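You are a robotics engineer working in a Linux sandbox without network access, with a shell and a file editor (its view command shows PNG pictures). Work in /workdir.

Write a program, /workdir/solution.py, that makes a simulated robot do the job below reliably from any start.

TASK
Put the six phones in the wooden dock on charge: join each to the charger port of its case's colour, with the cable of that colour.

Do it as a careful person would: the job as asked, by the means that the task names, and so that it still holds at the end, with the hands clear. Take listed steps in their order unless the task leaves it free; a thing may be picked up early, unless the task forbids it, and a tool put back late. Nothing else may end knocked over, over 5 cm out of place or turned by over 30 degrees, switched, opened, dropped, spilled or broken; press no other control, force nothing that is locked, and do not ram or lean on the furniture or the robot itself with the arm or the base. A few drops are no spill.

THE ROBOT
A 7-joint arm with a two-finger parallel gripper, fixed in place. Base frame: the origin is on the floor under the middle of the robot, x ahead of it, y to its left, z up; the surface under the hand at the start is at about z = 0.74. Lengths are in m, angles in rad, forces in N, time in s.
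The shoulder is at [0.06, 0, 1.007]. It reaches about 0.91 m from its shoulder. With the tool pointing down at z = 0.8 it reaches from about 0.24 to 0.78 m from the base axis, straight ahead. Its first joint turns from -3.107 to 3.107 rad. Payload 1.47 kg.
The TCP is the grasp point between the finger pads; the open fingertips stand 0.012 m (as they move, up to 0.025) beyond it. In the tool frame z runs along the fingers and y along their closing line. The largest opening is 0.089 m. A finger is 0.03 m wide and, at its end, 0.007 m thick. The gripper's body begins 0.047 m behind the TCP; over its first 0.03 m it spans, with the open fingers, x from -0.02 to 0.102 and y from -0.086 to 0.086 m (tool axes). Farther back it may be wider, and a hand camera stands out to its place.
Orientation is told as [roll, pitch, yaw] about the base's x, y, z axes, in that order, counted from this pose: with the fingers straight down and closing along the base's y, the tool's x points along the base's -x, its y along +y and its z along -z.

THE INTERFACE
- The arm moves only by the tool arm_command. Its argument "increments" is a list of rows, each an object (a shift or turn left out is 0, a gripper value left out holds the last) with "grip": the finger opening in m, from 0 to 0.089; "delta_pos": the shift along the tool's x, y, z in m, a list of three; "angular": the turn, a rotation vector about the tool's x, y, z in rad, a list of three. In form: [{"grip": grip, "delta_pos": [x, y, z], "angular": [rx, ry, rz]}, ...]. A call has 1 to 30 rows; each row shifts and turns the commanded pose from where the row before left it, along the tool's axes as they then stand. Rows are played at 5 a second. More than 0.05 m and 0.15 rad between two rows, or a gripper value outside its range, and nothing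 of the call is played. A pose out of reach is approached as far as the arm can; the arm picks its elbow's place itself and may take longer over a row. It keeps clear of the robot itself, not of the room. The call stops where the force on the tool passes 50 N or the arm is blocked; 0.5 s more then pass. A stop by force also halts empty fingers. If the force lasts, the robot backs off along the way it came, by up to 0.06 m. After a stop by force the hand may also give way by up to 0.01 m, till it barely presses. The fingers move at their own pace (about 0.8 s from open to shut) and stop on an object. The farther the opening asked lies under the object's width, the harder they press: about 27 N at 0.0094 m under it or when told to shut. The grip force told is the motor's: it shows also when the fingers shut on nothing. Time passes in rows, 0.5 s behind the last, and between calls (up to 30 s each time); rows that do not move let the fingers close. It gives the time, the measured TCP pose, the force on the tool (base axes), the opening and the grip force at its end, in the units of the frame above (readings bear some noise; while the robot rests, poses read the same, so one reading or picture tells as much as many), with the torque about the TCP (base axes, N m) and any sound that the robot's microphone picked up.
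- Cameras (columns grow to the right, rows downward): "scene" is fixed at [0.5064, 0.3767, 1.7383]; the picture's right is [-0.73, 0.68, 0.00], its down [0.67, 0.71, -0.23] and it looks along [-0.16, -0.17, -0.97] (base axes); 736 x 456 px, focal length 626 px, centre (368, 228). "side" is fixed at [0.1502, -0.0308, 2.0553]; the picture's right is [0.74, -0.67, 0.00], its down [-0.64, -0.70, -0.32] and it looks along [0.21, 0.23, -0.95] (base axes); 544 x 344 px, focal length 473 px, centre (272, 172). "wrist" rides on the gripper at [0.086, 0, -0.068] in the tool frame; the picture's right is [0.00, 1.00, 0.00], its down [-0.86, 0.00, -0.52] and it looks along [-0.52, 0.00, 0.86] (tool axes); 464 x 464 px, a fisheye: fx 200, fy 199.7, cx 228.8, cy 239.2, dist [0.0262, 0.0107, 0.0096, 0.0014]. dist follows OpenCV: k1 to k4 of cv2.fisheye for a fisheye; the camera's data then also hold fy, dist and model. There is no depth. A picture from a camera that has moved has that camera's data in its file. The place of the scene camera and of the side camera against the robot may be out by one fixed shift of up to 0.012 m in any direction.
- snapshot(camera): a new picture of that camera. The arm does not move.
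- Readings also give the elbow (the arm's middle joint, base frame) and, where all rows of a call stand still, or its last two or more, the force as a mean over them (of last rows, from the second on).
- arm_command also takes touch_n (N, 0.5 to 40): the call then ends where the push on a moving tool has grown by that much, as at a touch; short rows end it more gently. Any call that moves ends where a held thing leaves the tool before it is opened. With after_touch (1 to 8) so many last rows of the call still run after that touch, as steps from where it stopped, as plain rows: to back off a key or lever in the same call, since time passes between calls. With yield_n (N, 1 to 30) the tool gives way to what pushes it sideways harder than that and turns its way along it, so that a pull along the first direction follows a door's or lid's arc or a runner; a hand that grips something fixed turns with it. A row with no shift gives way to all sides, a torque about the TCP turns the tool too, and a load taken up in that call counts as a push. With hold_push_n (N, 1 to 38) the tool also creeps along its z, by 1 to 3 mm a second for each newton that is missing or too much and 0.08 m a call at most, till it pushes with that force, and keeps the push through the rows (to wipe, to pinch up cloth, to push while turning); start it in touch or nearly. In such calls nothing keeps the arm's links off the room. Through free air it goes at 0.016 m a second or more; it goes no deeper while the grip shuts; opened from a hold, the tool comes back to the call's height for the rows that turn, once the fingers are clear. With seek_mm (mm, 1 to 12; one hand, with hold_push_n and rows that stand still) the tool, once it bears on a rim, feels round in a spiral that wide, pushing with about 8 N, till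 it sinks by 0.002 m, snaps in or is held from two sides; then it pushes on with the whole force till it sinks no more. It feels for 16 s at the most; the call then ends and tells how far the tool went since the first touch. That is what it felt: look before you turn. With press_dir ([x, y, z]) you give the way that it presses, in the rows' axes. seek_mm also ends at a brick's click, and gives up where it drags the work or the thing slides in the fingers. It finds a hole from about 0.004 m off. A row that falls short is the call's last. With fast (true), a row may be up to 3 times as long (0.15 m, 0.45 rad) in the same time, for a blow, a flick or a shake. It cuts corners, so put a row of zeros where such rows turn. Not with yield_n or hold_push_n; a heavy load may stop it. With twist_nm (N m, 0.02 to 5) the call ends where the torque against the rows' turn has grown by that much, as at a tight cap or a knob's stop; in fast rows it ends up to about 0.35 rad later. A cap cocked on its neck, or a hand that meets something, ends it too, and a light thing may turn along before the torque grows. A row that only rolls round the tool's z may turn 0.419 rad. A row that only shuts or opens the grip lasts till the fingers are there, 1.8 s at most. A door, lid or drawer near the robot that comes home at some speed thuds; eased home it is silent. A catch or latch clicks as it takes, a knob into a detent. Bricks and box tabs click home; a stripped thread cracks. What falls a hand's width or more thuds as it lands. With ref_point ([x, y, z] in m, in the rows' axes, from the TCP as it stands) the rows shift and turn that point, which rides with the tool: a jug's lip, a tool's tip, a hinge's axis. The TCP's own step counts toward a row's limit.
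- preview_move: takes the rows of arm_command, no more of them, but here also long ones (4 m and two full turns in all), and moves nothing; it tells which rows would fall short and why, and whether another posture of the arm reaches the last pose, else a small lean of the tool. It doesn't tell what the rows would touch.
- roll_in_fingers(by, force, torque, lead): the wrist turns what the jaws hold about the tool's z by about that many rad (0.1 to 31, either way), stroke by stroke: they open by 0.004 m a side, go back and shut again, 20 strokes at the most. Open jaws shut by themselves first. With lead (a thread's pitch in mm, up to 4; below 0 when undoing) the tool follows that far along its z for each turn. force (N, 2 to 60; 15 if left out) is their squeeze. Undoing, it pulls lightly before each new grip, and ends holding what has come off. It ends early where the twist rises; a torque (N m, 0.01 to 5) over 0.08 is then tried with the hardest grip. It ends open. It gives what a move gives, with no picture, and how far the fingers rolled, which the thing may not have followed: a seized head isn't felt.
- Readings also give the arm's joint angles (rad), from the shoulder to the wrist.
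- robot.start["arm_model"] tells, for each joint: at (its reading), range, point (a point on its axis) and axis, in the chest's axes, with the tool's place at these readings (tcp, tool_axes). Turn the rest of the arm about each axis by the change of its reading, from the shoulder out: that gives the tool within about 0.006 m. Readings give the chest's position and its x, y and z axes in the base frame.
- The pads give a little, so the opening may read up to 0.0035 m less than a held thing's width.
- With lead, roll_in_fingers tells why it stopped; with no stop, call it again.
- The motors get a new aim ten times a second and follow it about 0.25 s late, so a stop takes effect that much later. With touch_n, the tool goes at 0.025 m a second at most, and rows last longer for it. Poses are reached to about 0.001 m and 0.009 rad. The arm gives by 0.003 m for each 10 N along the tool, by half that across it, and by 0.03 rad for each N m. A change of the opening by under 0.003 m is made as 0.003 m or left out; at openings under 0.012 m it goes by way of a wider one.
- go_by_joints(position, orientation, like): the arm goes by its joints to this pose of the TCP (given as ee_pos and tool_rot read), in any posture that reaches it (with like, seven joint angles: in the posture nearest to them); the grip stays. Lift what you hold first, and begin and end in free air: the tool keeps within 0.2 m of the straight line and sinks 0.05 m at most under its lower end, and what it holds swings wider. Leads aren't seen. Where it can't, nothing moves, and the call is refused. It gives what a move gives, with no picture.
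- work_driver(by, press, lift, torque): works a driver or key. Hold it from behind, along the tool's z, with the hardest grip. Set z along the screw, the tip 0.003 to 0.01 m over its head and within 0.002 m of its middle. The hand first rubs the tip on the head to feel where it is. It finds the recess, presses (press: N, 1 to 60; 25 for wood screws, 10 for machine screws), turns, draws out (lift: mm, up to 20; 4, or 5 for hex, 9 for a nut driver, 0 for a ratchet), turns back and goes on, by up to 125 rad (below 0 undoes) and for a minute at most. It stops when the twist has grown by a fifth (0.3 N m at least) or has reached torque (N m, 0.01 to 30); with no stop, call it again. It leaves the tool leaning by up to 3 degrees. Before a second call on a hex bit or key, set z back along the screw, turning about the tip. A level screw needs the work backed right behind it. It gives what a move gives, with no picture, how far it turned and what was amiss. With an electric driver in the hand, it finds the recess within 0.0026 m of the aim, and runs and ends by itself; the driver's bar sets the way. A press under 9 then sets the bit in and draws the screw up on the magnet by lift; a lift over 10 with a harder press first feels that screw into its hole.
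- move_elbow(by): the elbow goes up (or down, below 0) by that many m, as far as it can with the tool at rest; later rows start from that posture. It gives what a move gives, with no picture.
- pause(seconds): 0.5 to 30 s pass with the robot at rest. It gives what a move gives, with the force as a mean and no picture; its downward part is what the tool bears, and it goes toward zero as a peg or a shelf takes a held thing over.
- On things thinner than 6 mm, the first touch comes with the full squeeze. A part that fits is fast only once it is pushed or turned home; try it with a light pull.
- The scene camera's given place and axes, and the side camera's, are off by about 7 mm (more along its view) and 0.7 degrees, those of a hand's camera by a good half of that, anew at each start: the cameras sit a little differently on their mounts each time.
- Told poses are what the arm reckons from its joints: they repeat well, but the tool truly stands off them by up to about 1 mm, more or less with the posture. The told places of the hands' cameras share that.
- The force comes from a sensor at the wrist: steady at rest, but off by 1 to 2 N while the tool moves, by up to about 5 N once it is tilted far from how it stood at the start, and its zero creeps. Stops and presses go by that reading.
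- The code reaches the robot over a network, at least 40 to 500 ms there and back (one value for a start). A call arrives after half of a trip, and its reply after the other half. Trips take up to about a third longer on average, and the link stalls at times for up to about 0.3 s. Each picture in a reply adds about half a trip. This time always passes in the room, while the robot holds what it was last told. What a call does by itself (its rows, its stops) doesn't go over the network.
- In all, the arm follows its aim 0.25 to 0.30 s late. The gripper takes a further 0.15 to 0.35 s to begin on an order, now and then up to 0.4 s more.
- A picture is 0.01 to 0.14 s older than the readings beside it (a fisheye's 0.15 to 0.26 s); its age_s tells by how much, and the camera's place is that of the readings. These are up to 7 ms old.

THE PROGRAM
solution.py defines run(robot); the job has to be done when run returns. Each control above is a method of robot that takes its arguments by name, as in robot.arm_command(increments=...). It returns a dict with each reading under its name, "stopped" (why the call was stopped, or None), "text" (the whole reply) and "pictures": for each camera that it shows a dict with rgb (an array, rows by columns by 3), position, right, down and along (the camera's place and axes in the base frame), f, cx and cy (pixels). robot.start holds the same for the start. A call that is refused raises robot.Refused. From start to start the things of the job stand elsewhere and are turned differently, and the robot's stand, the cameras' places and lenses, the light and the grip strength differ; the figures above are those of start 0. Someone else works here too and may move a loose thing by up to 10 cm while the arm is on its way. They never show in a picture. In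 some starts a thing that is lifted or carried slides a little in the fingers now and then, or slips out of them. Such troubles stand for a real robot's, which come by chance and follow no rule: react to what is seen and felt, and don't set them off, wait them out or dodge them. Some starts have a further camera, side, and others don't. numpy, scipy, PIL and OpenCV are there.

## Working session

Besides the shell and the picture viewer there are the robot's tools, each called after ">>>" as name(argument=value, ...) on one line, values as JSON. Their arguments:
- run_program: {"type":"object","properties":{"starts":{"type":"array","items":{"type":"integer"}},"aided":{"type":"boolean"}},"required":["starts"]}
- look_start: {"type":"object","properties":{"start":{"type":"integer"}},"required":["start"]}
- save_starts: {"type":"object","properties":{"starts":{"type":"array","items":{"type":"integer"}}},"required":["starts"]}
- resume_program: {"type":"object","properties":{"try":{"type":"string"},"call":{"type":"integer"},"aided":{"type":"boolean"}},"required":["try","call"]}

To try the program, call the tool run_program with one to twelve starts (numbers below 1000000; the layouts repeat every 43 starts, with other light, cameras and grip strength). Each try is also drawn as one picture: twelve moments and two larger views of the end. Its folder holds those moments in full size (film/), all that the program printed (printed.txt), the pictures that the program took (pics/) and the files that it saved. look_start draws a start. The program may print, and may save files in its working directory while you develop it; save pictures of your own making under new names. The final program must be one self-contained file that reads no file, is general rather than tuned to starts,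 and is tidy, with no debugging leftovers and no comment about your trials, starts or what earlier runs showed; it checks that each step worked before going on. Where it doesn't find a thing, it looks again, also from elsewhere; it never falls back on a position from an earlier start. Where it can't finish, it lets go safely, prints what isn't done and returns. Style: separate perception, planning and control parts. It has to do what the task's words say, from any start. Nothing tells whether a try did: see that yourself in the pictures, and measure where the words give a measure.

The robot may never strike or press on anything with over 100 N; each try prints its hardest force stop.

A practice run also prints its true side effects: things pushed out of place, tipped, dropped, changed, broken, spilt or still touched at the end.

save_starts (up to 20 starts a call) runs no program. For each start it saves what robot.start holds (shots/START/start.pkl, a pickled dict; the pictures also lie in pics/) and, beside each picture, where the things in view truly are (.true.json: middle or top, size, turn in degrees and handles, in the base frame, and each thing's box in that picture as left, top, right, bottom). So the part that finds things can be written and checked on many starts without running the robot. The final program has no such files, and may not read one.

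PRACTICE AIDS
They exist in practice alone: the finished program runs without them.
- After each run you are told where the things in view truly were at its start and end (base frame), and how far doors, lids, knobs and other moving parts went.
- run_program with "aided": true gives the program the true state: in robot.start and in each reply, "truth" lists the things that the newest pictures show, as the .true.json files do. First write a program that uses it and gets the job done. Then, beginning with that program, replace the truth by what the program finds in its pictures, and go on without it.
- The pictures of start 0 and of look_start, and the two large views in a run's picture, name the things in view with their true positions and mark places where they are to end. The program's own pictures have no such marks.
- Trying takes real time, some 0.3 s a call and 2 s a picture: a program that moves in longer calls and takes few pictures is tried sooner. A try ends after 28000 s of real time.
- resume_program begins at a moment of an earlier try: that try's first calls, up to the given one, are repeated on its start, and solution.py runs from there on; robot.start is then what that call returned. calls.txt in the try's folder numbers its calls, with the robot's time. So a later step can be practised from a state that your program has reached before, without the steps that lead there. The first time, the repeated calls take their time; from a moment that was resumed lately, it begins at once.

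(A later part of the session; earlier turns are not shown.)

```bash
cd /workdir; cat src/g_job.py; cat dev/wrap.py dev/lg.sh dev/build.sh dev/ld.py
```

```text
# ======================================================================================
# Control: the job
# ======================================================================================

TRAVEL_HEIGHT = 0.11
HANG_HEIGHT = 0.265
CARRY_HEIGHT = 0.335


@dataclass
class Hold:
    """A plug in the fingers: the hand's pose in its frame, and how it looked when it was taken."""
    plug: Plug
    grip: Pose
    gap: float
    look: View


class Job:
    def __init__(self, robot):
        self.arm = Arm(robot)
        self.mount = np.zeros(6)
        self.dock = None
        self.mat = None
        self.ports = {}
        self.seated = set()
        self.setbacks = {key: 0 for key in itertools.product(COLOURS, SHAPES)}

    # ---------------------------------------------------------------- looking

    def view(self):
        return View(self.arm.picture(), self.arm.gap, self.arm.pose, self.mount)

    def view_from(self, hand, grip=None):
        self.arm.move(leaned(self.dock @ hand), rest=3, grip=grip)
        return self.view()

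    def locate_dock(self):
        """Find the charger from high up, then calibrate the camera on it from close by."""
        for bearing, radius, heading in ((0.25, 0.38, 0.4), (0.6, 0.42, 0.8), (-0.2, 0.4, 0.0), (0.2, 0.5, 0.4),
                                         (1.1, 0.42, 1.2), (-0.7, 0.42, -0.7)):
            self.arm.unfold(hand_pose(*(SHOULDER[:2] + radius * unit(bearing)), TABLE_Z + 0.29, heading, 0.3))
            self.dock = find_dock(self.view(), 0.9)
            if self.dock is None or not within_reach(self.dock @ hand_pose(-0.12, -0.225, 0.25, 0.0, 0.3)):
                continue
            overview = self.view_from(hand_pose(-0.12, -0.225, 0.25, 0.0, 0.3))
            self.dock = find_dock(overview, 0.6)
            if self.dock is not None and self.calibrate(*read_labels(overview, self.dock)):
                return True
        return False

    def calibrate(self, labels, grey):
        stations = ([(-0.07, y, 0.095, 1.9, 0.0) for y in (-0.42, -0.24, -0.06)]
                    + [(-0.07, y, 0.095, 0.0, 0.45) for y in (-0.09, -0.4)]
                    + [(-0.07, y, 0.095, -1.9, 0.0) for y in (-0.41, -0.23, -0.05)])
        views = [self.view_from(hand_pose(*station), grip=0.02) for station in stations]
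        result = calibrate(views, self.dock, labels)
        if result is None:
            return False
        self.mount, dock = result
        self.dock = level_pose(*dock.p[:2], TABLE_Z, dock.heading)
        label_names = name_colours(labels - grey)[0]
        case_names = case_colours(views, dock, label_names)
        for colour in COLOURS:
            self.ports[colour, WIDE] = in_bay(CHARGER_PORT, label_names.index(colour))
            self.ports[colour, NARROW] = in_bay(PHONE_PORT, case_names.index(colour))
        return True

    def survey(self):
        self.arm.rise(TABLE_Z + TRAVEL_HEIGHT)
        stops = [0.0, -0.175, -0.35, -0.525]
        if self.dock.inverse().apply(self.arm.aim.p)[1] < stops[1] - 0.09:
            stops.reverse()
        self.arm.move(leaned(self.dock @ hand_pose(-0.18, stops[0], 0.15)), grip=0.089)
        self.arm.unfold(self.arm.aim)
        sights = [Sight(self.view_from(hand_pose(-0.18, y, 0.15)), self.dock) for y in stops]
        if self.mat is None:
            self.mat = find_mat(sights)
        return read_table(sights, self.mat, self.ports, self.seated)

    def inspect(self, colour, shape, place):
        """Measure a plug that should lie near a place, in two close views. None where it is not there."""
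        self.arm.rise(TABLE_Z + TRAVEL_HEIGHT - 0.025)
        sights = [Sight(self.view_from(hand_pose(place[0] - 0.075, place[1] + side, 0.085), grip=0.026), self.dock)
                  for side in (0.05, -0.05)]
        seated = {kind: self.ports[colour, kind] for kind in SHAPES if (colour, kind) in self.seated}
        found = find_plugs(table_map(sights, self.mat), colour, seated)
        guess = min(found.values(), key=lambda plug: np.linalg.norm(plug.xy - place), default=None)
        if guess is None or np.linalg.norm(guess.xy - place) > 0.06:
            return None
        plug = measure_plug(sights, self.mat, guess, [kind for kind in SHAPES if kind not in seated])
        debug("plug", colour, plug.shape.name, (plug.pose.p * 1000).round(1), "h %.0f p %.0f r %.0f" % tuple(np.degrees([plug.pose.heading, plug.pitch, plug.roll])), round(plug.score, 2))  # DEV
        return plug if plug.shape is shape and plug.score > 0.7 else None

    # ---------------------------------------------------------------- handling

    def seat_of(self, colour, shape):
        return level_pose(*self.ports[colour, shape] - [shape.length / 2, 0.0, 0.0], 0.0)

    def holding(self, hold):
        return abs(self.arm.gap - hold.gap) < 0.002

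    def take(self, plug, goals):
        """Grip a plug that lies flat. None, with the hand open and up, where that fails."""
        arm, shape = self.arm, plug.shape
        grip, taking = plan_grip(shape, self.dock @ resting_pose(plug), [self.dock @ goal for goal in goals])
        debug("grip", (grip.p * 1000).round(1), turn_vector(grip.R.T @ hand_pose(0, 0, 0).R).round(2), taking.R[:, 2].round(2))  # DEV
        arm.move(taking.shifted([0, 0, 0.06]), grip=shape.width + 0.009)
        arm.settle(taking.shifted([0, 0, 0.025]))
        if plug_shown(Sight(self.view(), self.dock), plug) > 0.4:
            arm.move(taking.shifted([0, 0, 0.012]))
            arm.move(taking, step=0.002, touch_n=5.0, rest=1)
            short = arm.pose.p[2] - taking.p[2]
            if short < 0.004:
                arm.set_grip(0.0)
                if abs(arm.gap - shape.width) < 0.0014:
                    hold = Hold(plug, grip.shifted([0, 0, short]), arm.gap, self.view())
                    if arm.move(taking.shifted([0, 0, 0.025]), step=0.0125, rest=1) and self.holding(hold):
                        self.view()  # DEV
                        return hold
        debug("take failed", arm.gap)  # DEV
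        self.let_go(shape.width)
        return None

    def let_go(self, width):
        self.arm.set_grip(max(width, min(self.arm.gap, width + 0.005)) + 0.008)
        self.arm.rise(self.arm.aim.p[2] + 0.02, step=0.01)
        self.arm.rise(TABLE_Z + TRAVEL_HEIGHT)

    def hand_at(self, hold, x, y, z, heading=0.0, pitch=0.0):
        """The hand's pose that puts a held plug at a place, pitched further up where the reach demands it."""
        for raised in np.arange(pitch, 0.9, 0.03):
            hand = self.dock @ Pose(np.array([x, y, z]), about_z(heading) @ turn([0.0, -raised, 0.0])) @ hold.grip
            if within_reach(hand):
                return hand
        return leaned(self.dock @ level_pose(x, y, z, heading) @ hold.grip)

    def carry(self, hold, landing, end):
        """Lift a cable clear by its wide plug, set its narrow plug down at landing and bring the wide one to end."""
        arm, plug = self.arm, hold.plug
        heading = plug.pose.heading
        over = np.clip(plug.xy + 0.04 * unit(heading), [-0.2, -np.inf], [-0.05, np.inf])
        above = landing - HANG
        return (arm.move(self.hand_at(hold, *over, CARRY_HEIGHT, heading), eased=True, step=0.04)
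                and arm.move(self.hand_at(hold, min(above[0], -0.07), above[1], CARRY_HEIGHT), eased=True, step=0.03)
                and arm.move(self.hand_at(hold, *above, HANG_HEIGHT), eased=True, step=0.02, rest=5)
                and arm.move(self.hand_at(hold, *above, HANG_HEIGHT - 0.035), step=0.008)
                and arm.move(self.hand_at(hold, *end, 0.07), step=0.016)
                and self.holding(hold))

    def push_home(self, hold, run_up):
        """Push a held plug into its port till it snaps, and feel for the port if it meets the rim."""
        arm, shape = self.arm, hold.plug.shape
        seat = self.dock @ self.seat_of(hold.plug.colour, shape) @ hold.grip
        inward = self.dock.R[:, 0]
        if not arm.move(seat.shifted(-inward * (shape.tip_length + run_up)), step=0.02, rest=2):
            return False
        seat = seat.shifted([0.0, 0.0, slide_in_fingers(hold.look, self.view(), shape, hold.grip)])
        if not arm.settle(seat.shifted(-inward * (shape.tip_length + 0.004)), step=0.004):
            return False

        def short():
            return (seat.p - arm.pose.p) @ inward

        arm.move(seat.shifted(inward * 0.005), step=0.0015, touch_n=17.0, rest=1)
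        for action in ("push", "feel", "push"):
            debug("pushed", arm.heard("snap"), ((arm.pose.p - seat.p) @ self.dock.R * 1000).round(1))  # DEV
            if arm.heard("snap") or not self.holding(hold):
                break
            if action == "feel":
                arm.move(arm.pose.shifted(-inward * max(shape.tip_length + 0.002 - short(), 0.002)), step=0.003)
                arm.play([], rest=5, hold_push_n=22.0, seek_mm=5.0, press_dir=(seat.R.T @ inward).tolist())
            elif short() < shape.tip_length - 0.003:
                arm.move(arm.pose, arm.pose.shifted(inward * 0.016), step=0.0015, touch_n=27.0, rest=1)
        snapped = arm.heard("snap")
        arm.move(arm.pose, step=0.004)
        return snapped

    def lay_down(self, hold, place):
        """Set a held plug on the table and let go of it."""
        height = hold.plug.shape.height / 2
        self.arm.move(self.hand_at(hold, *place, height + 0.016), step=0.016)
        self.arm.move(self.hand_at(hold, *place, height + 0.0005), step=0.002, touch_n=4.0)
        self.let_go(hold.plug.shape.width)

    def park(self, step):
        plug = self.inspect(step.plug.colour, WIDE, step.plug.xy)
        hold = plug and self.take(plug, [])
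        if not hold:
            return False
        beside = step.place + [0.0, 0.044]
        if not self.carry(hold, step.place, beside):
            self.let_go(WIDE.width)
            return False
        self.lay_down(hold, beside)
        return True

    def join_charger(self, colour, place, landing):
        seat = self.seat_of(colour, WIDE)
        plug = self.inspect(colour, WIDE, place)
        hold = plug and self.take(plug, [seat])
        if not hold:
            return False
        if not self.carry(hold, landing, seat.p[:2] - [0.028, 0.0]):
            self.let_go(WIDE.width)
            return False
        return self.finish(hold, self.push_home(hold, 0.014), seat.p[:2] - [0.045, 0.0])

    def join_phone(self, colour, place):
        seat = self.seat_of(colour, NARROW)
        plug = self.inspect(colour, NARROW, place)
        hold = plug and self.take(plug, [seat])
        if not hold:
            return False
        if not self.arm.move(self.hand_at(hold, seat.p[0] - 0.05, seat.p[1], seat.p[2]), step=0.02):
            self.let_go(NARROW.width)
            return False
        return self.finish(hold, self.push_home(hold, 0.024), self.ports[colour, WIDE][:2] + LANDINGS[0])

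    def finish(self, hold, home, place):
        """Let go of a plug that is home; draw back one that is not, and lay it down for another try."""
        if home:
            self.seated.add((hold.plug.colour, hold.plug.shape))
        elif self.holding(hold):
            here = self.dock.inverse().apply(self.arm.pose.p)
            self.arm.move(self.arm.aim.shifted(self.dock.R[:, 0] * min(place[0] - here[0], -0.015)), step=0.008)
            self.lay_down(hold, place)
            return False
        self.let_go(hold.plug.shape.width)
        return home

    # ---------------------------------------------------------------- the whole job

    def perform(self, step):
        colour = step.plug.colour
        if step.kind == "park":
            done = self.park(step)
        elif step.kind == "wide":
            done = self.join_charger(colour, step.plug.xy, step.place)
            if done:
                self.join_phone(colour, step.place)
        else:
            done = self.join_phone(colour, step.plug.xy)
        if not done:
            self.setbacks[colour, step.plug.shape] += 1

    def work(self):
        if not self.locate_dock():
            return "the charger was not found"
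        for _ in range(24):
            step = choose_step(self.survey(), self.ports, self.seated, self.setbacks)
            if step is None:
                break
            debug("STEP", step.kind, step.plug.colour, step.plug.xy.round(3), step.place)  # DEV
            self.perform(step)
        missing = [f"{colour} {shape.name}" for colour in COLOURS for shape in SHAPES if (colour, shape) not in self.seated]
        return "these plugs are not in: " + ", ".join(missing) if missing else None


def run(robot):
    job = Job(robot)
    trouble = job.work()
    job.arm.rise(TABLE_Z + 0.2)
    print(f"Not done: {trouble}." if trouble else "All six phones are on charge.")

# ---- development proxy
import pickle as _pk, time as _tm
class _Proxy:
    SKIP=('t','ee_pos','tool_rot','contact_force','ft_torque','finger_gap','gripper_force','joint angles','elbow','chest position','chest axes',"joints allow a turn about the tool's z of")
    def __init__(s,r): s.r=r; s.start=r.start; s.Refused=r.Refused; s.n=0; s.pics=[]; s.last=r.start; s.job=None
    def __getattr__(s,name):
        def call(**k):
            import inspect as _i
            who='/'.join(f.function for f in _i.stack(0)[1:7][::-1] if f.function not in ('play','move','view','picture','work','run','perform','<listcomp>','_run','view_from','<module>','_run_code','_run_module_as_main'))
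            l=getattr(s.r,name)(**k); s.n+=1; d=s.job and s.job.dock
            if name=='snapshot':
                pic=dict(l['pictures'][k['camera']]); pic['rgb']=cv2.imencode('.png',pic['rgb'])[1]
                s.pics.append(({q:s.last[q] for q in ('ee_pos','tool_rot','finger_gap')},pic,l.get('truth'),k['camera'],who))
                debug(f'#{s.n} pic{len(s.pics)-1} {who}'); return l
            s.last=l; p=np.array(l['ee_pos']); F=np.array(l['contact_force'])
            if d: p=d.inverse().apply(p); F=F@d.R
            ex=[x[:150] for x in l['text'].split('\n') if x.split(':')[0] not in s.SKIP+('stops so far',) and 'mean' not in x]
            debug(f"#{s.n} {who} n{len(k.get('increments',[]))} t{l['t']} p{(p*1000).round(1).tolist()} F{F.round(1).tolist()} g{l['finger_gap']} j{l['joint angles'][2]}",ex or '')
            return l
        return call
_run=run
_Job=Job
def run(robot):
    global Job
    np.set_printoptions(linewidth=250,suppress=True)
    debug.file=open('log.txt','w'); P=_Proxy(robot)
    class Job(_Job):
        def __init__(s,r): super().__init__(r); P.job=s
    try: (globals().get('experiment') or _run)(P)
    finally:
        _pk.dump(P.pics,open('log.pkl','wb')); j=P.job
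        if j and j.dock: _pk.dump((j.mount,j.dock.p,j.dock.heading),open('cal.pkl','wb'))
#!/bin/bash
# brief log: steps, measurements and anything heard or stopped
grep -vE '^(  fits|calibrate|dock cost|cases|parking|plan )' runs/$1/log.txt | grep -E '^[^#]|\[["'"'"']' | sed -E "s/; the commanded pose[^]]*//; s/the force on the tool changed by as much as was asked/TOUCH/; s/stopped in row/row/; s/join_charger/JC/; s/join_phone/JP/; s/the tool went since the first touch/went/; s/ j-?[0-9.]+//; s/ +/ /g" | cut -c1-${2:-170}
#!/bin/bash
# usage: build.sh [extra dev files]
cd /workdir; cat src/[a-z]_*.py > dev/lib.py; cat dev/lib.py "$@" > solution.py
import sys,pickle,numpy as np
sys.path.insert(0,'/workdir/dev')
from lib import *
from base import rotm
from mont import mont
def load(run):
    L=pickle.load(open(f'/workdir/runs/{run}/log.pkl','rb'))
    for e in L:
        if isinstance(e[1],dict) and e[1]['rgb'].ndim<3: e[1]['rgb']=cv2.imdecode(e[1]['rgb'],1)
    return L
def cal(run):
    mount,p,h=pickle.load(open(f'/workdir/runs/{run}/cal.pkl','rb')); return mount,level_pose(*p,h)
def view_of(e,mount=np.zeros(6)):
    r=e[0]; return View(e[1],r['finger_gap'],Pose(np.array(r['ee_pos']),rotm(r['tool_rot'])),mount)
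```

```bash
cd /workdir; cat src/c_dock.py | head -170; cat dev/x1.py; ls runs; ls dev; ls shots | wc -l
```

```text
# ======================================================================================
# Perception: the charger, the phones and the camera's mount
# ======================================================================================

def label_candidates(view):
    """Middles and long-side directions of strongly coloured patches of a label's size."""
    step = 0.002
    grid = plane_grid(np.array([*view.camera.p[:2], TABLE_Z + LABEL[2]]), [1, 0, 0], [0, 1, 0], 1.1, 1.1, step)
    rgb, seen = view.sample(grid)
    logs = log_colour(rgb)
    found = []
    for threshold in (0.45, 0.7):
        mask = ((logs.max(axis=2) - logs.min(axis=2) > threshold) & seen).astype(np.uint8)
        mask = cv2.morphologyEx(mask, cv2.MORPH_OPEN, disc(5))
        for contour in cv2.findContours(mask, cv2.RETR_LIST, cv2.CHAIN_APPROX_SIMPLE)[0]:
            (col, row), size, _ = cv2.minAreaRect(contour)
            if 0.018 < max(size) * step < 0.038 and 0.008 < min(size) * step < 0.024:
                found.append(grid[0, 0, :2] + np.array([col, row]) * step)
    return found


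def name_colours(shades):
    """Give each of six log colours, taken against the charger's grey, a different name."""
    costs = np.linalg.norm(shades[:, None] - np.array([SHADES[colour] for colour in COLOURS]), axis=2)
    rows, names = linear_sum_assignment(costs)
    return [COLOURS[name] for name in names], costs[rows, names]


def read_labels(view, dock):
    """The log colours of the six labels and of the grey between them, or None if out of view."""
    middles = np.array([in_bay(LABEL, bay) for bay in range(BAYS)])[:, None]
    labels, labels_seen = view.sample(dock.apply(middles + [[0.0, y, 0.0] for y in (-0.005, 0.0, 0.005)]))
    gaps, gaps_seen = view.sample(dock.apply(
        middles[:-1] + [[x, y, 0.0] for x in (0.0, 0.006) for y in (-0.025, -0.045, -0.065)]))
    if not labels_seen.all() or gaps_seen.mean() < 0.7:
        return None
    return np.median(log_colour(labels), axis=1), np.median(log_colour(gaps[gaps_seen]), axis=0)


def find_dock(view, tolerance):
    """The rough dock frame from one picture of the whole charger, or None."""
    best, best_cost = None, tolerance
    for first, second in itertools.combinations(label_candidates(view), 2):
        span = second - first
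        bays = round(np.linalg.norm(span) / BAY_PITCH)
        if not 2 <= bays < BAYS or abs(np.linalg.norm(span) / (bays * BAY_PITCH) - 1) > 0.07:
            continue
        heading = np.arctan2(span[1], span[0]) + np.pi / 2
        if unit(heading) @ first < 0:
            heading += np.pi
        for bay in np.arange(bays / 2, BAYS - bays / 2 - 0.5):
            dock = level_pose(*(first + second) / 2, TABLE_Z, heading)
            dock = dock.shifted(-dock.R @ (in_bay(LABEL, bay) * [1, 1, 0]))
            reading = read_labels(view, dock)
            if reading is not None:
                costs = name_colours(reading[0] - reading[1])[1]
                if 0.5 * (costs.mean() + costs.max()) < best_cost:
                    best, best_cost = dock, 0.5 * (costs.mean() + costs.max())
    debug("dock cost", best_cost)  # DEV
    return best


def locate_mark(view, centre, right, down, size, search, strength, step=0.00025):
    """The pixel of a patch near centre on a known plane, or None; strength rates the picture's pixels."""
    rim = 12 * step
    grid = plane_grid(centre, right, down, size[0] + rim + 2 * search, size[1] + rim + 2 * search, step)
    rgb, seen = view.sample(grid)
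    values = strength(rgb)
    inner, outer = (tuple(int((side + extra) / step) | 1 for side in size) for extra in (0, rim))
    score = cv2.GaussianBlur(cv2.blur(values, inner) - cv2.blur(values, outer), (0, 0), 1.5)
    score[cv2.blur(seen.astype(np.float32), outer) < 0.999] = -np.inf
    reach = int(search / step)
    middle_row, middle_col = np.array(values.shape) // 2
    score = score[middle_row - reach:middle_row + reach + 1, middle_col - reach:middle_col + reach + 1]
    row, col = np.unravel_index(score.argmax(), score.shape)
    if min(row, col) == 0 or max(row, col) == 2 * reach or score[row - 1:row + 2, col - 1:col + 2].min() < 3.0:
        return None
    shift = [index - reach + 0.5 * (line[0] - line[2]) / (line[0] - 2 * line[1] + line[2] - 1e-9)
             for index, line in ((col, score[row, col - 1:col + 2]), (row, score[row - 1:row + 2, col]))]
    return view.project(centre + step * (shift[0] * right + shift[1] * down))


def locate_label(view, dock, bay, colour, search):
    centre = dock.apply(in_bay(LABEL, bay))
    if np.linalg.norm(centre - view.camera.p) > 0.27:
        return None
    return locate_mark(view, centre, dock.R[:, 0], dock.R[:, 1], LABEL_SIZE, search,
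                       lambda rgb: -50 * np.minimum(np.linalg.norm(log_colour(rgb) - colour, axis=2), 1.2),
                       step=0.0007)


def locate_lamp(view, dock, bay, search):
    centre = dock.apply(in_bay(LAMP, bay))
    eye = dock.inverse().apply(view.camera.p)
    sight_at_phone_top = np.interp(PHONE_TOP, [LAMP[2], eye[2]], [LAMP[0], eye[0]])
    if np.linalg.norm(centre - view.camera.p) > 0.27 or sight_at_phone_top > PHONE_PORT[0] - 0.002:
        return None
    return locate_mark(view, centre, dock.R[:, 0], dock.R[:, 1], (0.003, 0.003), search,
                       lambda rgb: 2 * rgb[..., 1] - rgb[..., 0] * 0.5 - rgb[..., 2] * 0.5)


def locate_port(view, dock, point, shape, search):
    centre = dock.apply(point)
    ray = centre - view.camera.p
    if np.linalg.norm(ray) > 0.24 or ray @ dock.R[:, 0] < 0.35 * np.linalg.norm(ray):
        return None
    return locate_mark(view, centre, dock.R[:, 1], dock.R[:, 2], (shape.tip_width + 0.0006, shape.tip_height + 0.0006),
                       search, lambda rgb: -60 * np.log(np.maximum(rgb.max(axis=2), 0) + 20))


def calibrate(views, dock, colours):
    """Fit the camera's mount and the dock frame to the charger's labels, lamps and ports in many views.

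    Returns the mount and the dock frame, or None where too few of the marks agree.
    """
    def unpack(x):
        for view in views:
            view.set_mount(x[:6])
        return level_pose(*x[6:])

    def misfit(x, marks):
        frame = unpack(x)
        errors = [view.project(frame.apply(point)) - pixel for view, point, pixel in marks]
        return np.concatenate(errors + [x[:3] / 0.03, x[3:6] / 0.04, [(x[8] - TABLE_Z) / 0.003]])

    x = np.r_[np.zeros(6), dock.p, dock.heading]
    for search, scale in ((0.024, 3.0), (0.012, 1.0), (0.005, 0.6), (0.003, 0.3)):
        dock, marks = unpack(x), []
        for view, bay in itertools.product(views, range(BAYS)):
            port = in_bay(CHARGER_PORT, bay)
            if search > 0.01:
                found = [(in_bay(LABEL, bay), locate_label(view, dock, bay, colours[bay], search))]
            else:
                found = [(in_bay(LAMP, bay), locate_lamp(view, dock, bay, search)),
                         (port, locate_port(view, dock, port, WIDE, search))]
            marks += [(view, point, pixel) for point, pixel in found if pixel is not None]
        if len(marks) < 10:
            return None
        fit = least_squares(misfit, x, args=(marks,), loss="cauchy", f_scale=scale, x_scale=0.001)
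        x, errors = fit.x, np.linalg.norm(fit.fun[:-7].reshape(-1, 2), axis=1)
        debug("calibrate", len(marks), np.percentile(errors, [50, 90]).round(2), x.round(4))  # DEV
    agreeing = {round(point[1], 3) for (_, point, _), error in zip(marks, errors) if error < 1.0}
    return (x[:6], unpack(x)) if len(agreeing) == BAYS and np.median(errors) < 0.8 else None


def case_colours(views, dock, label_names):
    """The colour of the phone in each bay, from the rim of its case; a close call goes to the bay's label."""
    rim = np.array([[x, PHONE_PORT[1] + y, PHONE_TOP] for x in (0.042, 0.055, 0.07) for y in (-0.031, 0.031)])
    shades = []
    for bay in range(BAYS):
        points, samples = dock.apply(in_bay(rim, bay)), []
        for view in views:
            if np.linalg.norm(points.mean(axis=0) - view.camera.p) < 0.25:
                rgb, seen = view.sample(points[None])
                samples.extend(log_colour(rgb[seen]))
        shades.append(np.percentile(samples, 35, axis=0) if samples else np.full(3, np.nan))
    expected = np.array([SHADES[name] for name in label_names])
    departure = np.array(shades) - expected
    shades = expected + 0.7 * np.nan_to_num(departure - np.nanmedian(departure, axis=0))
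    debug("cases", name_colours(shades))  # DEV
    return name_colours(shades)[0]

def experiment(robot):
    job=Job(robot); job.mount=np.array([0.0034179036382666647, -4.0017147892019235e-05, -0.0012454606983498678, 0.006727217478164816, 0.0023548056383072666, 0.0064378234046218435]); job.dock=level_pose(*[0.5289962513240011, 0.16975400826372536, 0.74],-0.00011541587162729072); arm=job.arm; d=job.dock
    def tru(name):
        t=[t for t in robot.r.snapshot(camera='wrist')['truth'] if t['name']==name]
        for t in t: debug('TRUTH',name,(arm.pose.inverse().apply(t['centre'])*1000).round(1),(d.inverse().apply(t['centre'])*1000).round(1),t['tilt'],t['yaw'])
    debug(robot.start['elbow'],robot.start['joint angles'],robot.start['gripper_force'])
    X=d.R[:,0]; p0=arm.pose
    arm.move(p0.shifted(X*0.004),rest=2)
    for k in range(20):
        arm.move(arm.aim.shifted(X*0.001),rest=2)
        if arm.heard('snap') or arm.force@X<-34: break
    tru('black wide plug')
    for k in range(22):
        arm.move(arm.aim.shifted(-X*0.001),rest=2)
    tru('black wide plug')
    arm.settle(p0.shifted(-X*0.005)); arm.settle(p0.shifted([0,-0.02,0]))
    arm.move(arm.aim.shifted(X*0.004),rest=2)
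    for k in range(16):
        arm.move(arm.aim.shifted(X*0.001),rest=2)
        if k%3==2: tru('black wide plug')
        if arm.force@X<-34: break
    arm.settle(p0.shifted(-X*0.005)); tru('black wide plug')
    r=robot.move_elbow(by=0.3); debug(r['elbow'],r['joint angles'])
002_start1
005_start1
006_start1
007_start1
008_start1
009_start1
010_start1
011_start0
011_start2
012_start10
012_start3
012_start4
012_start5
012_start6
012_start7
012_start8
012_start9
013_start7
014_start7
015_start10
015_start3
015_start5
ba1.py
ba2.py
base.py
build.sh
c1.py
c2.py
c3.py
c4.py
geo.py
ld.py
lg.sh
lib.py
mont.py
p1.py
pin.py
t1.py
t2.py
t3.py
t4.py
t5.py
t6.py
t7.py
v1.py
wrap.py
x1.py
46
```

```bash
cd /workdir; bash dev/lg.sh 015_start5 | head -150; cat runs/015_start5/printed.txt | tail -20
```

```text
STEP wide black [-0.134 -0.062] [-0.06 -0.496]
plug black wide [-133.9 -61.6 5.8] h -30 p 2 r 9 0.98
grip [-4.3 0. 21.3] [0. 0. 0.] [ 0. 0. -1.]
slide [-3.2 0. ]
#54 JC/push_home n14 t97.9 p[-21.5, -450.7, 44.0] F[-1.6, 0.8, -0.1] g0.016 ["row 13: TOUCH]
pushed False [-3.7 -0.7 -0.1]
#55 JC/push_home n13 t101.5 p[-15.0, -450.8, 43.4] F[-1.9, -0.2, 0.0] g0.016 ['heard: snap', "row 13: TOUCH]
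pushed True [ 2.8 -0.8 -0.7]
plug black narrow [ -48.1 -519.1 4.2] h -18 p 1 r -8 0.98
grip [-11. 0. 24.5] [ 0. -0.22 0. ] [ 0.2 0.1 -0.97]
slide [ 0. -6.]
#77 JP/push_home n12 t131.2 p[8.6, -496.0, 80.7] F[-9.0, 2.7, 1.8] g0.0123 ['heard: snap']
pushed True [ 1.6 -1. 0.1]
STEP wide green [-0.169 -0.02 ] [-0.06 -0.226]
plug green wide [-168.6 -20.1 4.4] h 53 p 1 r -0 0.95
grip [-4.3 0. 21.3] [0. 0. 0.] [ 0. 0. -1.]
slide [-0.3 -0.5]
#115 JC/push_home n14 t194.1 p[-17.1, -180.2, 42.9] F[-9.2, -0.0, 2.3] g0.016 ['heard: snap']
pushed True [ 0.7 -0.2 -0.7]
plug green narrow [ -45.6 -250.7 3.9] h -20 p 2 r 1 0.97
grip [-5.8 0. 21.8] [0. 0. 0.] [ 0. 0. -1.]
slide [-1.3 0.5]
#138 JP/push_home n12 t225.2 p[12.7, -225.5, 79.6] F[-15.8, 0.5, 4.7] g0.0123 ['heard: snap']
pushed True [ 0.5 -0.5 0.3]
STEP wide red [-0.066 -0.109] [-0.06 -0.046]
plug red wide [ -66. -109.8 5.4] h -6 p 2 r 6 0.97
grip [-4.3 0. 21.3] [0. 0. 0.] [ 0. 0. -1.]
slide [-0.3 0.5]
#175 JC/push_home n14 t284.9 p[-19.0, 0.0, 43.5] F[6.0, 0.2, -3.9] g0.016 ['heard: snap', "row 13: TOUCH]
pushed True [-1.2 0. -0.2]
plug red narrow [-36.8 -71. 4.5] h -21 p 2 r -4 0.97
grip [-5.8 0. 21.8] [0. 0. 0.] [ 0. 0. -1.]
slide [-3.3 0.5]
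#198 JP/push_home n12 t316.2 p[13.3, -44.9, 79.0] F[-10.9, 0.1, 1.5] g0.0123 ['heard: snap']
pushed True [1.1 0.1 0. ]
STEP wide yellow [-0.144 -0.353] [-0.06 -0.136]
plug yellow wide [-142.7 -352.6 4.9] h 16 p 0 r 6 0.97
grip [-4.3 0. 21.3] [0. 0. 0.] [ 0. 0. -1.]
slide [3.3 0.5]
#235 JC/push_home n14 t376.8 p[-17.7, -90.3, 43.7] F[-12.3, 0.4, 3.8] g0.016 ['heard: snap']
pushed True [ 0.1 -0.3 0.3]
plug yellow narrow [ -45.5 -162.8 5.3] h -20 p 4 r -6 0.95
grip [-5.8 0. 21.8] [0. 0. 0.] [ 0. 0. -1.]
#250 JP/take n8 t396.8 p[-51.0, -161.5, 29.7] F[-1.5, -0.1, 2.8] g0.0213 ["row 8: TOUCH]
#251 JP/take/set_grip n1 t398.3 p[-52.2, -164.5, 30.3] F[-2.0, -0.7, 0.8] g0.0045 ['stops so far: 1, the hardest at 50 N', 'row 1: the force on the tool passed its limit 
take failed 0.0045
#252 JP/take/let_go/set_grip n1 t399.5 p[-51.7, -163.2, 30.7] F[-0.1, 0.2, 0.2] g0.0204 ['stops so far: 1, the hardest at 50 N']
#253 JP/take/let_go/rise n3 t400.9 p[-51.7, -163.5, 50.2] F[-0.6, 0.4, -0.8] g0.0204 ['stops so far: 1, the hardest at 50 N']
#254 JP/take/let_go/rise n2 t402.1 p[-51.7, -163.2, 110.2] F[-0.8, 0.1, -1.3] g0.0204 ['stops so far: 1, the hardest at 50 N']
#255 survey n5 t403.9 p[-180.6, -0.7, 149.2] F[-0.8, 0.4, -0.7] g0.0888 ['stops so far: 1, the hardest at 50 N']
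#256 survey/unfold n0 t405.1 p[-180.0, 0.6, 150.3] F[-0.8, 0.2, -0.8] g0.0888 ['stops so far: 1, the hardest at 50 N']
#257 survey n4 t406.6 p[-179.9, 0.5, 150.3] F[-0.8, 0.4, -0.6] g0.0888 ['stops so far: 1, the hardest at 50 N']
#259 survey n7 t409.3 p[-180.2, -175.2, 150.1] F[-0.9, 0.2, -0.9] g0.0888 ['stops so far: 1, the hardest at 50 N']
#261 survey n7 t411.9 p[-180.2, -349.9, 150.0] F[-0.8, 0.1, -0.7] g0.0888 ['stops so far: 1, the hardest at 50 N']
#263 survey n7 t414.5 p[-180.1, -525.0, 149.9] F[-0.9, 0.1, -0.7] g0.0888 ['stops so far: 1, the hardest at 50 N']
STEP narrow yellow [-0.031 -0.144] None
#265 JP/inspect n13 t419.1 p[-105.8, -94.5, 84.7] F[-0.8, -0.0, -0.7] g0.026 ['stops so far: 1, the hardest at 50 N']
#267 JP/inspect n6 t421.4 p[-105.9, -194.1, 85.0] F[-1.3, -0.0, -0.8] g0.026 ['stops so far: 1, the hardest at 50 N']
plug yellow narrow [ -30.7 -144.3 5.2] h -11 p 5 r -0 0.93
grip [-5.8 0. 22.6] [0. 0. 0.] [ 0.08 0.05 -1. ]
#269 JP/take n2 t424.1 p[-38.4, -142.6, 86.7] F[-0.8, 0.1, -1.1] g0.0221 ['stops so far: 1, the hardest at 50 N']
#270 JP/take/settle n3 t425.5 p[-38.9, -142.4, 51.7] F[-0.8, 0.5, -0.8] g0.0221 ['stops so far: 1, the hardest at 50 N']
#272 JP/take n1 t426.9 p[-38.2, -142.5, 39.6] F[-0.6, 0.1, -0.9] g0.0221 ['stops so far: 1, the hardest at 50 N']
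#273 JP/take n8 t429.2 p[-38.6, -142.6, 27.0] F[-0.8, 0.1, -0.9] g0.0221 ['stops so far: 1, the hardest at 50 N']
#274 JP/take/set_grip n1 t430.6 p[-38.5, -142.7, 27.2] F[-1.1, 0.5, -0.8] g0.0123 ['stops so far: 1, the hardest at 50 N']
#276 JP/take n4 t432.6 p[-38.5, -142.6, 52.1] F[-0.8, 0.1, -1.1] g0.0123 ['stops so far: 1, the hardest at 50 N']
#278 JP n2 t434.3 p[-38.2, -135.3, 79.7] F[-0.8, 0.4, -1.0] g0.0123 ['stops so far: 1, the hardest at 50 N']
#279 JP/push_home n3 t435.7 p[-19.3, -134.8, 79.2] F[-0.9, 0.1, -0.8] g0.0123 ['stops so far: 1, the hardest at 50 N']
slide [-1.7 1.5]
#281 JP/push_home/settle n8 t438.5 p[0.9, -134.9, 79.2] F[-1.0, 0.1, -1.1] g0.0123 ['stops so far: 1, the hardest at 50 N']
#282 JP/push_home n12 t441.2 p[6.4, -134.5, 78.7] F[-2.7, -0.0, -0.3] g0.0123 ['stops so far: 1, the hardest at 50 N', "row 10: TOUCH]
pushed False [-5.8 0.5 -0.5]
pushed False [-5.8 0.5 -0.5]
#283 JP/push_home n2 t442.4 p[3.9, -134.9, 79.8] F[-0.9, 0.1, -0.8] g0.0123 ['stops so far: 1, the hardest at 50 N']
#284 JP/push_home n5 t453.4 p[13.4, -135.9, 85.4] F[-2.4, -0.3, -0.3] g0.0123 ['went: [0.0059, 0.0041, 0.0068]', 'stops so far: 1, the hardest at 50 N', 'row 5: it sank a
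pushed False [ 1.2 -0.9 6.2]
#285 JP/push_home n13 t456.7 p[18.0, -135.9, 83.6] F[-1.5, -0.1, -1.0] g0.0123 ['stops so far: 1, the hardest at 50 N', "row 13: TOUCH]
#286 JP/push_home n1 t457.7 p[17.9, -136.0, 83.6] F[-0.7, 0.1, -0.8] g0.0123 ['stops so far: 1, the hardest at 50 N']
#287 JP/finish n10 t460.4 p[-60.5, -136.2, 84.5] F[-0.9, -0.1, -1.1] g0.0123 ['stops so far: 1, the hardest at 50 N']
#288 JP/finish/lay_down n3 t461.8 p[-65.2, -136.2, 47.6] F[-2.0, 0.3, 5.4] g0.0123 ['stops so far: 1, the hardest at 50 N']
#289 JP/finish/lay_down n8 t463.6 p[-66.2, -136.4, 43.5] F[-3.9, 0.6, 2.2] g0.0123 ['stops so far: 1, the hardest at 50 N', "row 5: TOUCH]
#290 JP/finish/lay_down/let_go/set_grip n1 t465.4 p[-67.0, -136.4, 42.9] F[-2.3, 0.1, -0.8] g0.0207 ['stops so far: 1, the hardest at 50 N']
#291 finish/lay_down/let_go/rise n3 t466.8 p[-66.1, -136.4, 63.1] F[-1.2, 0.1, -0.9] g0.0204 ['stops so far: 1, the hardest at 50 N']
#292 finish/lay_down/let_go/rise n2 t468.0 p[-66.8, -135.9, 108.9] F[-1.0, -0.0, -1.1] g0.0204 ['stops so far: 1, the hardest at 50 N']
#293 survey n5 t469.9 p[-180.4, 1.0, 148.7] F[-1.1, 0.6, -0.8] g0.0888 ['stops so far: 1, the hardest at 50 N']
#294 survey/unfold n0 t471.1 p[-180.0, 0.7, 149.9] F[-0.8, 0.1, -1.0] g0.0888 ['stops so far: 1, the hardest at 50 N']
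#295 survey n4 t472.7 p[-180.1, 0.7, 149.8] F[-1.2, 0.1, -0.7] g0.0888 ['stops so far: 1, the hardest at 50 N']
#297 survey n7 t475.3 p[-180.6, -175.0, 150.1] F[-1.3, -0.1, -0.7] g0.0888 ['stops so far: 1, the hardest at 50 N']
#299 survey n7 t478.0 p[-180.4, -349.9, 150.2] F[-1.2, 0.1, -0.5] g0.0888 ['stops so far: 1, the hardest at 50 N']
#301 survey n7 t480.6 p[-180.3, -524.5, 150.0] F[-1.3, 0.2, -0.8] g0.0888 ['stops so far: 1, the hardest at 50 N']
STEP narrow yellow [-0.094 -0.142] None
#303 JP/inspect n13 t485.3 p[-170.3, -91.9, 85.5] F[-1.3, 0.1, -0.6] g0.026 ['stops so far: 1, the hardest at 50 N']
#305 JP/inspect n6 t487.7 p[-169.4, -191.7, 85.1] F[-1.1, 0.1, -0.9] g0.026 ['stops so far: 1, the hardest at 50 N']
#307 survey/rise n1 t489.3 p[-170.0, -191.6, 110.4] F[-1.0, 0.1, -0.6] g0.026 ['stops so far: 1, the hardest at 50 N']
#308 survey n5 t491.1 p[-180.5, 0.3, 150.0] F[-0.8, 0.3, -0.7] g0.0885 ['stops so far: 1, the hardest at 50 N']
#309 survey/unfold n0 t492.1 p[-180.5, 0.5, 150.0] F[-1.1, -0.0, -0.6] g0.0885 ['stops so far: 1, the hardest at 50 N']
#310 survey n4 t493.7 p[-180.4, 0.4, 150.0] F[-1.3, 0.1, -0.7] g0.0885 ['stops so far: 1, the hardest at 50 N']
#312 survey n7 t496.2 p[-180.2, -175.1, 150.2] F[-1.1, 0.1, -0.8] g0.0885 ['stops so far: 1, the hardest at 50 N']
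#314 survey n7 t498.8 p[-180.2, -349.8, 149.5] F[-1.1, -0.1, -0.8] g0.0885 ['stops so far: 1, the hardest at 50 N']
#316 survey n7 t501.4 p[-180.4, -524.6, 149.4] F[-1.3, -0.0, -0.9] g0.0885 ['stops so far: 1, the hardest at 50 N']
STEP narrow yellow [-0.094 -0.142] None
#318 JP/inspect n13 t506.1 p[-170.1, -91.5, 85.0] F[-1.3, 0.4, -1.0] g0.026 ['stops so far: 1, the hardest at 50 N']
#320 JP/inspect n6 t508.5 p[-170.3, -191.4, 84.7] F[-1.3, -0.1, -0.8] g0.026 ['stops so far: 1, the hardest at 50 N']
#322 survey/rise n1 t510.1 p[-170.0, -191.4, 109.8] F[-1.5, 0.4, -0.9] g0.026 ['stops so far: 1, the hardest at 50 N']
#323 survey n5 t511.9 p[-180.0, 0.3, 150.1] F[-1.2, -0.1, -0.9] g0.0888 ['stops so far: 1, the hardest at 50 N']
#324 survey/unfold n0 t512.9 p[-179.9, 0.0, 150.0] F[-1.1, 0.1, -0.8] g0.0888 ['stops so far: 1, the hardest at 50 N']
#325 survey n4 t514.5 p[-179.8, 0.1, 150.0] F[-1.3, -0.1, -0.8] g0.0888 ['stops so far: 1, the hardest at 50 N']
#327 survey n7 t517.1 p[-180.2, -175.1, 150.0] F[-0.9, 0.1, -0.9] g0.0888 ['stops so far: 1, the hardest at 50 N']
#329 survey n7 t519.7 p[-180.3, -350.0, 150.0] F[-1.4, -0.0, -0.7] g0.0888 ['stops so far: 1, the hardest at 50 N']
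#331 survey n7 t522.3 p[-180.3, -525.0, 150.1] F[-1.1, 0.2, -0.8] g0.0888 ['stops so far: 1, the hardest at 50 N']
STEP wide white [-0.079 -0.28 ] [-0.06 -0.406]
#333 JC/inspect n10 t526.3 p[-154.4, -229.9, 85.1] F[-1.2, -0.1, -0.8] g0.0263 ['stops so far: 1, the hardest at 50 N']
#335 JC/inspect n6 t528.7 p[-154.6, -329.8, 85.3] F[-0.9, 0.1, -0.7] g0.0263 ['stops so far: 1, the hardest at 50 N']
plug white wide [ -78.8 -280.8 6.1] h -0 p 2 r 11 0.98
grip [-4.3 0. 21.3] [0. 0. 0.] [ 0. 0. -1.]
#337 JC/take n2 t531.1 p[-83.0, -280.3, 85.0] F[-1.1, 0.1, -0.6] g0.0263 ['stops so far: 1, the hardest at 50 N']
#338 JC/take/settle n3 t532.5 p[-83.8, -280.5, 50.4] F[-1.3, 0.1, -0.6] g0.0263 ['stops so far: 1, the hardest at 50 N']
#339 JC/take/settle n3 t533.9 p[-82.4, -280.9, 50.6] F[-1.1, 0.1, -0.6] g0.0263 ['stops so far: 1, the hardest at 50 N']
#341 JC/take n1 t535.3 p[-82.9, -281.0, 38.8] F[-1.1, 0.3, -0.6] g0.0263 ['stops so far: 1, the hardest at 50 N']
#342 JC/take n8 t537.7 p[-82.7, -281.2, 26.5] F[-1.1, 0.1, -0.7] g0.0263 ['stops so far: 1, the hardest at 50 N']
#343 JC/take/set_grip n1 t539.3 p[-82.7, -281.2, 26.4] F[-1.2, 0.1, -0.9] g0.016 ['stops so far: 1, the hardest at 50 N']
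#345 JC/take n4 t541.3 p[-82.9, -280.9, 51.3] F[-1.2, -0.1, -0.9] g0.016 ['stops so far: 1, the hardest at 50 N']
#347 JC/carry n16 t545.6 p[-53.7, -281.0, 357.3] F[-1.3, 0.1, -1.1] g0.016 ['stops so far: 1, the hardest at 50 N']
#348 JC/carry n7 t547.8 p[-74.6, -373.6, 356.9] F[-0.7, -0.0, -1.1] g0.016 ['stops so far: 1, the hardest at 50 N']
#349 JC/carry n15 t551.6 p[-6.1, -374.0, 286.4] F[-1.3, 0.1, -1.4] g0.016 ['stops so far: 1, the hardest at 50 N']
#350 JC/carry n5 t553.4 p[-4.8, -374.2, 251.5] F[-1.1, 0.5, -1.0] g0.016 ['stops so far: 1, the hardest at 50 N']
#351 JC/carry n11 t556.4 p[-45.2, -360.2, 92.6] F[-1.1, 0.4, -0.9] g0.016 ['stops so far: 1, the hardest at 50 N']
#352 JC/push_home n5 t558.2 p[-41.1, -359.6, 44.2] F[-1.0, -0.0, -0.8] g0.016 ['stops so far: 1, the hardest at 50 N']
slide [0.5 0.5]
#354 JC/push_home/settle n5 t560.3 p[-30.9, -359.6, 44.0] F[-1.1, -0.0, -0.8] g0.016 ['stops so far: 1, the hardest at 50 N']
#355 JC/push_home n14 t563.9 p[-16.9, -360.4, 44.0] F[6.0, -1.8, -3.8] g0.016 ['heard: snap', 'stops so far: 1, the hardest at 50 N', "row 14: TOUCH]
pushed True [ 0.9 -0.4 0. ]
#356 JC/push_home n1 t564.9 p[-17.0, -360.5, 44.0] F[5.9, -1.3, -3.6] g0.016 ['stops so far: 1, the hardest at 50 N']
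#357 JC/finish/let_go/set_grip n1 t567.2 p[-16.9, -360.4, 43.9] F[-0.8, 0.1, -0.7] g0.0241 ['stops so far: 1, the hardest at 50 N']
#358 JC/finish/let_go/rise n3 t568.6 p[-19.7, -361.4, 63.5] F[-1.1, 0.2, -0.6] g0.0241 ['stops so far: 1, the hardest at 50 N']
#359 JC/finish/let_go/rise n2 t570.0 p[-19.7, -360.8, 110.3] F[-1.1, -0.0, -0.5] g0.0241 ['stops so far: 1, the hardest at 50 N']
#360 JP/inspect n6 t571.9 p[-137.6, -355.8, 86.0] F[-1.2, 0.1, -0.6] g0.0272 ['stops so far: 1, the hardest at 50 N']
#362 JP/inspect n6 t574.3 p[-138.2, -456.1, 86.1] F[-1.0, -0.0, -0.9] g0.0272 ['stops so far: 1, the hardest at 50 N']
plug white narrow [ -44.2 -429.2 5. ] h -18 p 1 r -8 0.97
grip [-7. 0. 22.5] [ 0. -0.05 0. ] [ 0.04 0.02 -1. ]
#364 JP/take n3 t576.8 p[-52.9, -426.6, 87.0] F[-0.8, -0.1, -1.0] g0.0213 ['stops so far: 1, the hardest at 50 N']
#365 JP/take/settle n3 t578.2 p[-54.1, -427.1, 51.6] F[-1.3, 0.1, -0.8] g0.0213 ['stops so far: 1, the hardest at 50 N']
#366 JP/take/settle n3 t579.6 p[-50.5, -427.1, 51.7] F[-1.0, -0.0, -1.0] g0.0213 ['stops so far: 1, the hardest at 50 N']
#368 JP/take n1 t581.0 p[-50.5, -427.0, 39.2] F[-1.2, 0.2, -0.5] g0.0213 ['stops so far: 1, the hardest at 50 N']
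#369 JP/take n8 t583.3 p[-50.5, -427.1, 27.2] F[-1.3, 0.2, 0.1] g0.0213 ['stops so far: 1, the hardest at 50 N']
#370 JP/take/set_grip n1 t584.7 p[-50.5, -427.1, 27.1] F[-1.1, 0.3, -0.9] g0.0123 ['stops so far: 1, the hardest at 50 N']
#372 JP/take n4 t586.7 p[-50.9, -426.8, 51.5] F[-1.1, -0.0, -1.0] g0.0123 ['stops so far: 1, the hardest at 50 N']
#374 JP n3 t588.6 p[-38.8, -405.2, 80.9] F[-1.0, 0.1, -1.4] g0.0123 ['stops so far: 1, the hardest at 50 N']
#375 JP/push_home n3 t590.0 p[-20.2, -405.2, 80.0] F[-1.2, -0.1, -1.0] g0.0123 ['stops so far: 1, the hardest at 50 N']
slide [-6.8 0.3]
Not done: these plugs are not in: yellow narrow, blue narrow.
```

```bash
cd /workdir; cut -c1-140 runs/014_start7/log.txt | head -90
```

```text
[0.1491, -0.174, 1.231] [1.861, -0.579, -2.388, 2.016, -0.571, 0.766, -0.18] 28.0
#1 experiment n3 t392.8 p[-28.3, -450.0, 43.3] F[-0.1, -0.5, -0.2] g0.016 
#2 experiment n3 t394.1 p[-27.4, -450.1, 43.4] F[-0.2, -0.5, 0.0] g0.016 
#3 experiment n3 t395.3 p[-26.3, -450.2, 43.1] F[0.0, -0.5, -0.1] g0.016 
#4 experiment n3 t396.5 p[-25.6, -450.6, 43.6] F[-1.5, -0.9, 1.0] g0.016 
#5 experiment n3 t397.7 p[-25.1, -450.6, 43.6] F[-2.6, -0.6, 0.6] g0.016 
#6 experiment n3 t398.9 p[-24.2, -450.5, 43.5] F[-4.1, -0.2, 1.3] g0.016 
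#7 experiment n3 t400.1 p[-23.9, -450.4, 43.5] F[-4.8, -0.2, 1.7] g0.016 
#8 experiment n3 t401.4 p[-23.8, -450.4, 43.6] F[-6.6, -0.0, 2.8] g0.016 
#9 experiment n3 t402.6 p[-23.7, -450.4, 43.6] F[-7.3, 0.2, 3.0] g0.016 
#10 experiment n3 t403.8 p[-23.4, -450.3, 43.6] F[-8.7, 0.4, 3.9] g0.016 
#11 experiment n3 t405.0 p[-22.2, -449.9, 43.6] F[-9.2, 0.7, 4.1] g0.016 
#12 experiment n3 t406.2 p[-21.7, -449.9, 43.7] F[-10.8, 0.8, 4.9] g0.016 
#13 experiment n3 t407.5 p[-21.2, -450.1, 43.7] F[-13.0, 1.4, 5.8] g0.016 
#14 experiment n3 t408.7 p[-21.0, -450.1, 43.7] F[-13.6, 1.5, 6.2] g0.016 
#15 experiment n3 t409.9 p[-20.5, -450.2, 43.5] F[-15.4, 2.1, 6.9] g0.016 
#16 experiment n3 t411.1 p[-16.7, -450.1, 43.3] F[-8.9, 0.6, 3.6] g0.016 ['heard: snap']
TRUTH black wide plug [ 4.9 -0.3 20.3] [ -11.9 -449.8   23. ] 87 -90.0
#17 experiment n3 t412.5 p[-16.7, -450.1, 43.3] F[-7.6, 0.3, 3.1] g0.016 
#18 experiment n3 t413.7 p[-16.8, -450.1, 43.3] F[-5.2, -0.3, 2.0] g0.016 
#19 experiment n3 t414.9 p[-16.8, -450.1, 43.2] F[-3.1, -0.9, 1.0] g0.016 
#20 experiment n3 t416.1 p[-16.9, -450.1, 43.2] F[-0.5, -1.1, -0.2] g0.016 
#21 experiment n3 t417.3 p[-16.9, -450.1, 43.1] F[2.3, -1.5, -1.1] g0.016 
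#22 experiment n3 t418.6 p[-17.0, -450.0, 43.1] F[4.3, -2.2, -2.0] g0.016 
#23 experiment n3 t419.8 p[-17.0, -450.0, 43.1] F[6.5, -2.6, -3.0] g0.016 
#24 experiment n3 t421.0 p[-17.7, -449.7, 43.2] F[7.6, -2.8, -3.5] g0.016 
#25 experiment n3 t422.2 p[-19.1, -449.5, 43.4] F[6.0, -1.3, -2.5] g0.016 
#26 experiment n3 t423.4 p[-19.3, -449.5, 43.4] F[7.9, -1.4, -3.5] g0.016 
#27 experiment n3 t424.6 p[-20.4, -449.4, 43.2] F[7.8, -1.2, -3.6] g0.016 
#28 experiment n3 t425.9 p[-25.7, -450.7, 43.4] F[-1.4, -0.9, 0.5] g0.016 ['heard: pop']
#29 experiment n3 t427.1 p[-26.0, -449.6, 43.5] F[-0.1, -0.8, -0.1] g0.016 
#30 experiment n3 t428.3 p[-27.2, -449.7, 43.5] F[-0.1, -0.6, -0.1] g0.016 
#31 experiment n3 t429.5 p[-28.0, -449.5, 43.6] F[0.0, -0.7, -0.2] g0.016 
#32 experiment n3 t430.7 p[-29.1, -449.6, 43.4] F[-0.2, -0.7, -0.2] g0.016 
#33 experiment n3 t432.0 p[-30.1, -449.7, 43.3] F[-0.1, -0.7, -0.3] g0.016 
#34 experiment n3 t433.2 p[-31.1, -449.5, 43.4] F[0.0, -0.7, -0.2] g0.016 
#35 experiment n3 t434.4 p[-32.2, -449.7, 43.4] F[-0.2, -0.7, -0.2] g0.016 
#36 experiment n3 t435.6 p[-33.0, -449.8, 43.4] F[-0.1, -0.8, -0.2] g0.016 
#37 experiment n3 t436.8 p[-34.1, -449.6, 43.4] F[-0.2, -0.9, -0.2] g0.016 
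#38 experiment n3 t438.1 p[-35.1, -449.6, 43.4] F[-0.1, -0.9, -0.2] g0.016 
TRUTH black wide plug [ 5.2  0.2 20.4] [ -29.9 -449.8   23. ] 88 -90.0
#39 experiment/settle n3 t439.4 p[-37.1, -449.9, 43.3] F[-0.2, -0.8, -0.1] g0.016 
#40 experiment/settle n3 t440.6 p[-32.2, -469.6, 43.2] F[-0.2, -0.7, -0.1] g0.016 
#41 experiment n3 t441.8 p[-28.4, -470.0, 43.5] F[-0.2, -0.8, -0.2] g0.016 
#42 experiment n3 t443.0 p[-27.4, -470.0, 43.3] F[-0.3, -0.8, -0.2] g0.016 
#43 experiment n3 t444.3 p[-26.5, -469.9, 43.2] F[-0.2, -0.8, -0.2] g0.016 
#44 experiment n3 t445.5 p[-25.8, -469.9, 43.2] F[-2.7, -0.6, 0.3] g0.016 
TRUTH black wide plug [ 4.9 -0.1 21.2] [ -20.9 -469.8   22. ] 88 -90.0
#45 experiment n3 t446.8 p[-25.7, -470.2, 42.8] F[-4.6, -0.2, 0.9] g0.016 
#46 experiment n3 t448.0 p[-25.6, -470.3, 42.8] F[-6.3, 0.2, 0.6] g0.016 
#47 experiment n3 t449.3 p[-25.6, -470.7, 42.6] F[-8.3, 0.7, 1.3] g0.016 
TRUTH black wide plug [ 4.8  0.1 20.6] [ -20.9 -470.8   22. ] 87 -90.0
#48 experiment n3 t450.6 p[-25.5, -470.8, 42.4] F[-10.0, 0.1, 1.8] g0.016 
#49 experiment n3 t451.8 p[-25.4, -470.9, 42.3] F[-11.9, 0.4, 2.7] g0.016 
#50 experiment n3 t453.0 p[-25.5, -471.0, 42.1] F[-13.9, 0.9, 3.5] g0.016 
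TRUTH black wide plug [ 4.9 -0.2 21. ] [ -20.9 -470.8   21. ] 87 -90.0
#51 experiment n3 t454.4 p[-25.5, -471.2, 41.8] F[-13.6, 0.6, 2.8] g0.016 
#52 experiment n3 t455.6 p[-25.4, -471.5, 41.6] F[-14.7, 0.7, 2.7] g0.016 
#53 experiment n3 t456.8 p[-25.1, -471.5, 41.3] F[-16.4, 0.2, 3.3] g0.016 
TRUTH black wide plug [ 4.6  0.4 20.2] [ -20.9 -471.8   21. ] 87 -90.0
#54 experiment n3 t458.1 p[-25.1, -471.6, 41.0] F[-18.4, 0.5, 4.2] g0.016 
#55 experiment n3 t459.4 p[-25.1, -471.9, 40.6] F[-20.5, 0.8, 5.1] g0.016 
#56 experiment n3 t460.6 p[-25.0, -472.0, 40.4] F[-21.6, 0.9, 4.3] g0.016 
TRUTH black wide plug [ 4.6 -0.1 20.3] [ -20.9 -471.8   20. ] 86 -90.0
#57 experiment n3 t461.9 p[-25.0, -472.2, 40.1] F[-23.8, 1.4, 5.1] g0.016 
#58 experiment/settle n3 t463.1 p[-37.1, -450.1, 43.4] F[-0.1, -0.7, -0.2] g0.016 
TRUTH black wide plug [ 5.2 -0.2 20.4] [ -31.9 -449.8   23. ] 88 -90.0
#59 experiment n0 t464.4 p[-37.2, -450.5, 43.4] F[-0.1, -0.6, -0.2] g0.016 ['out of reach, approached as far as the arm can: row 1']
[0.1759, -0.1291, 1.249] [2.189, -0.454, -2.754, 2.054, -0.26, 0.681, -0.398]
```

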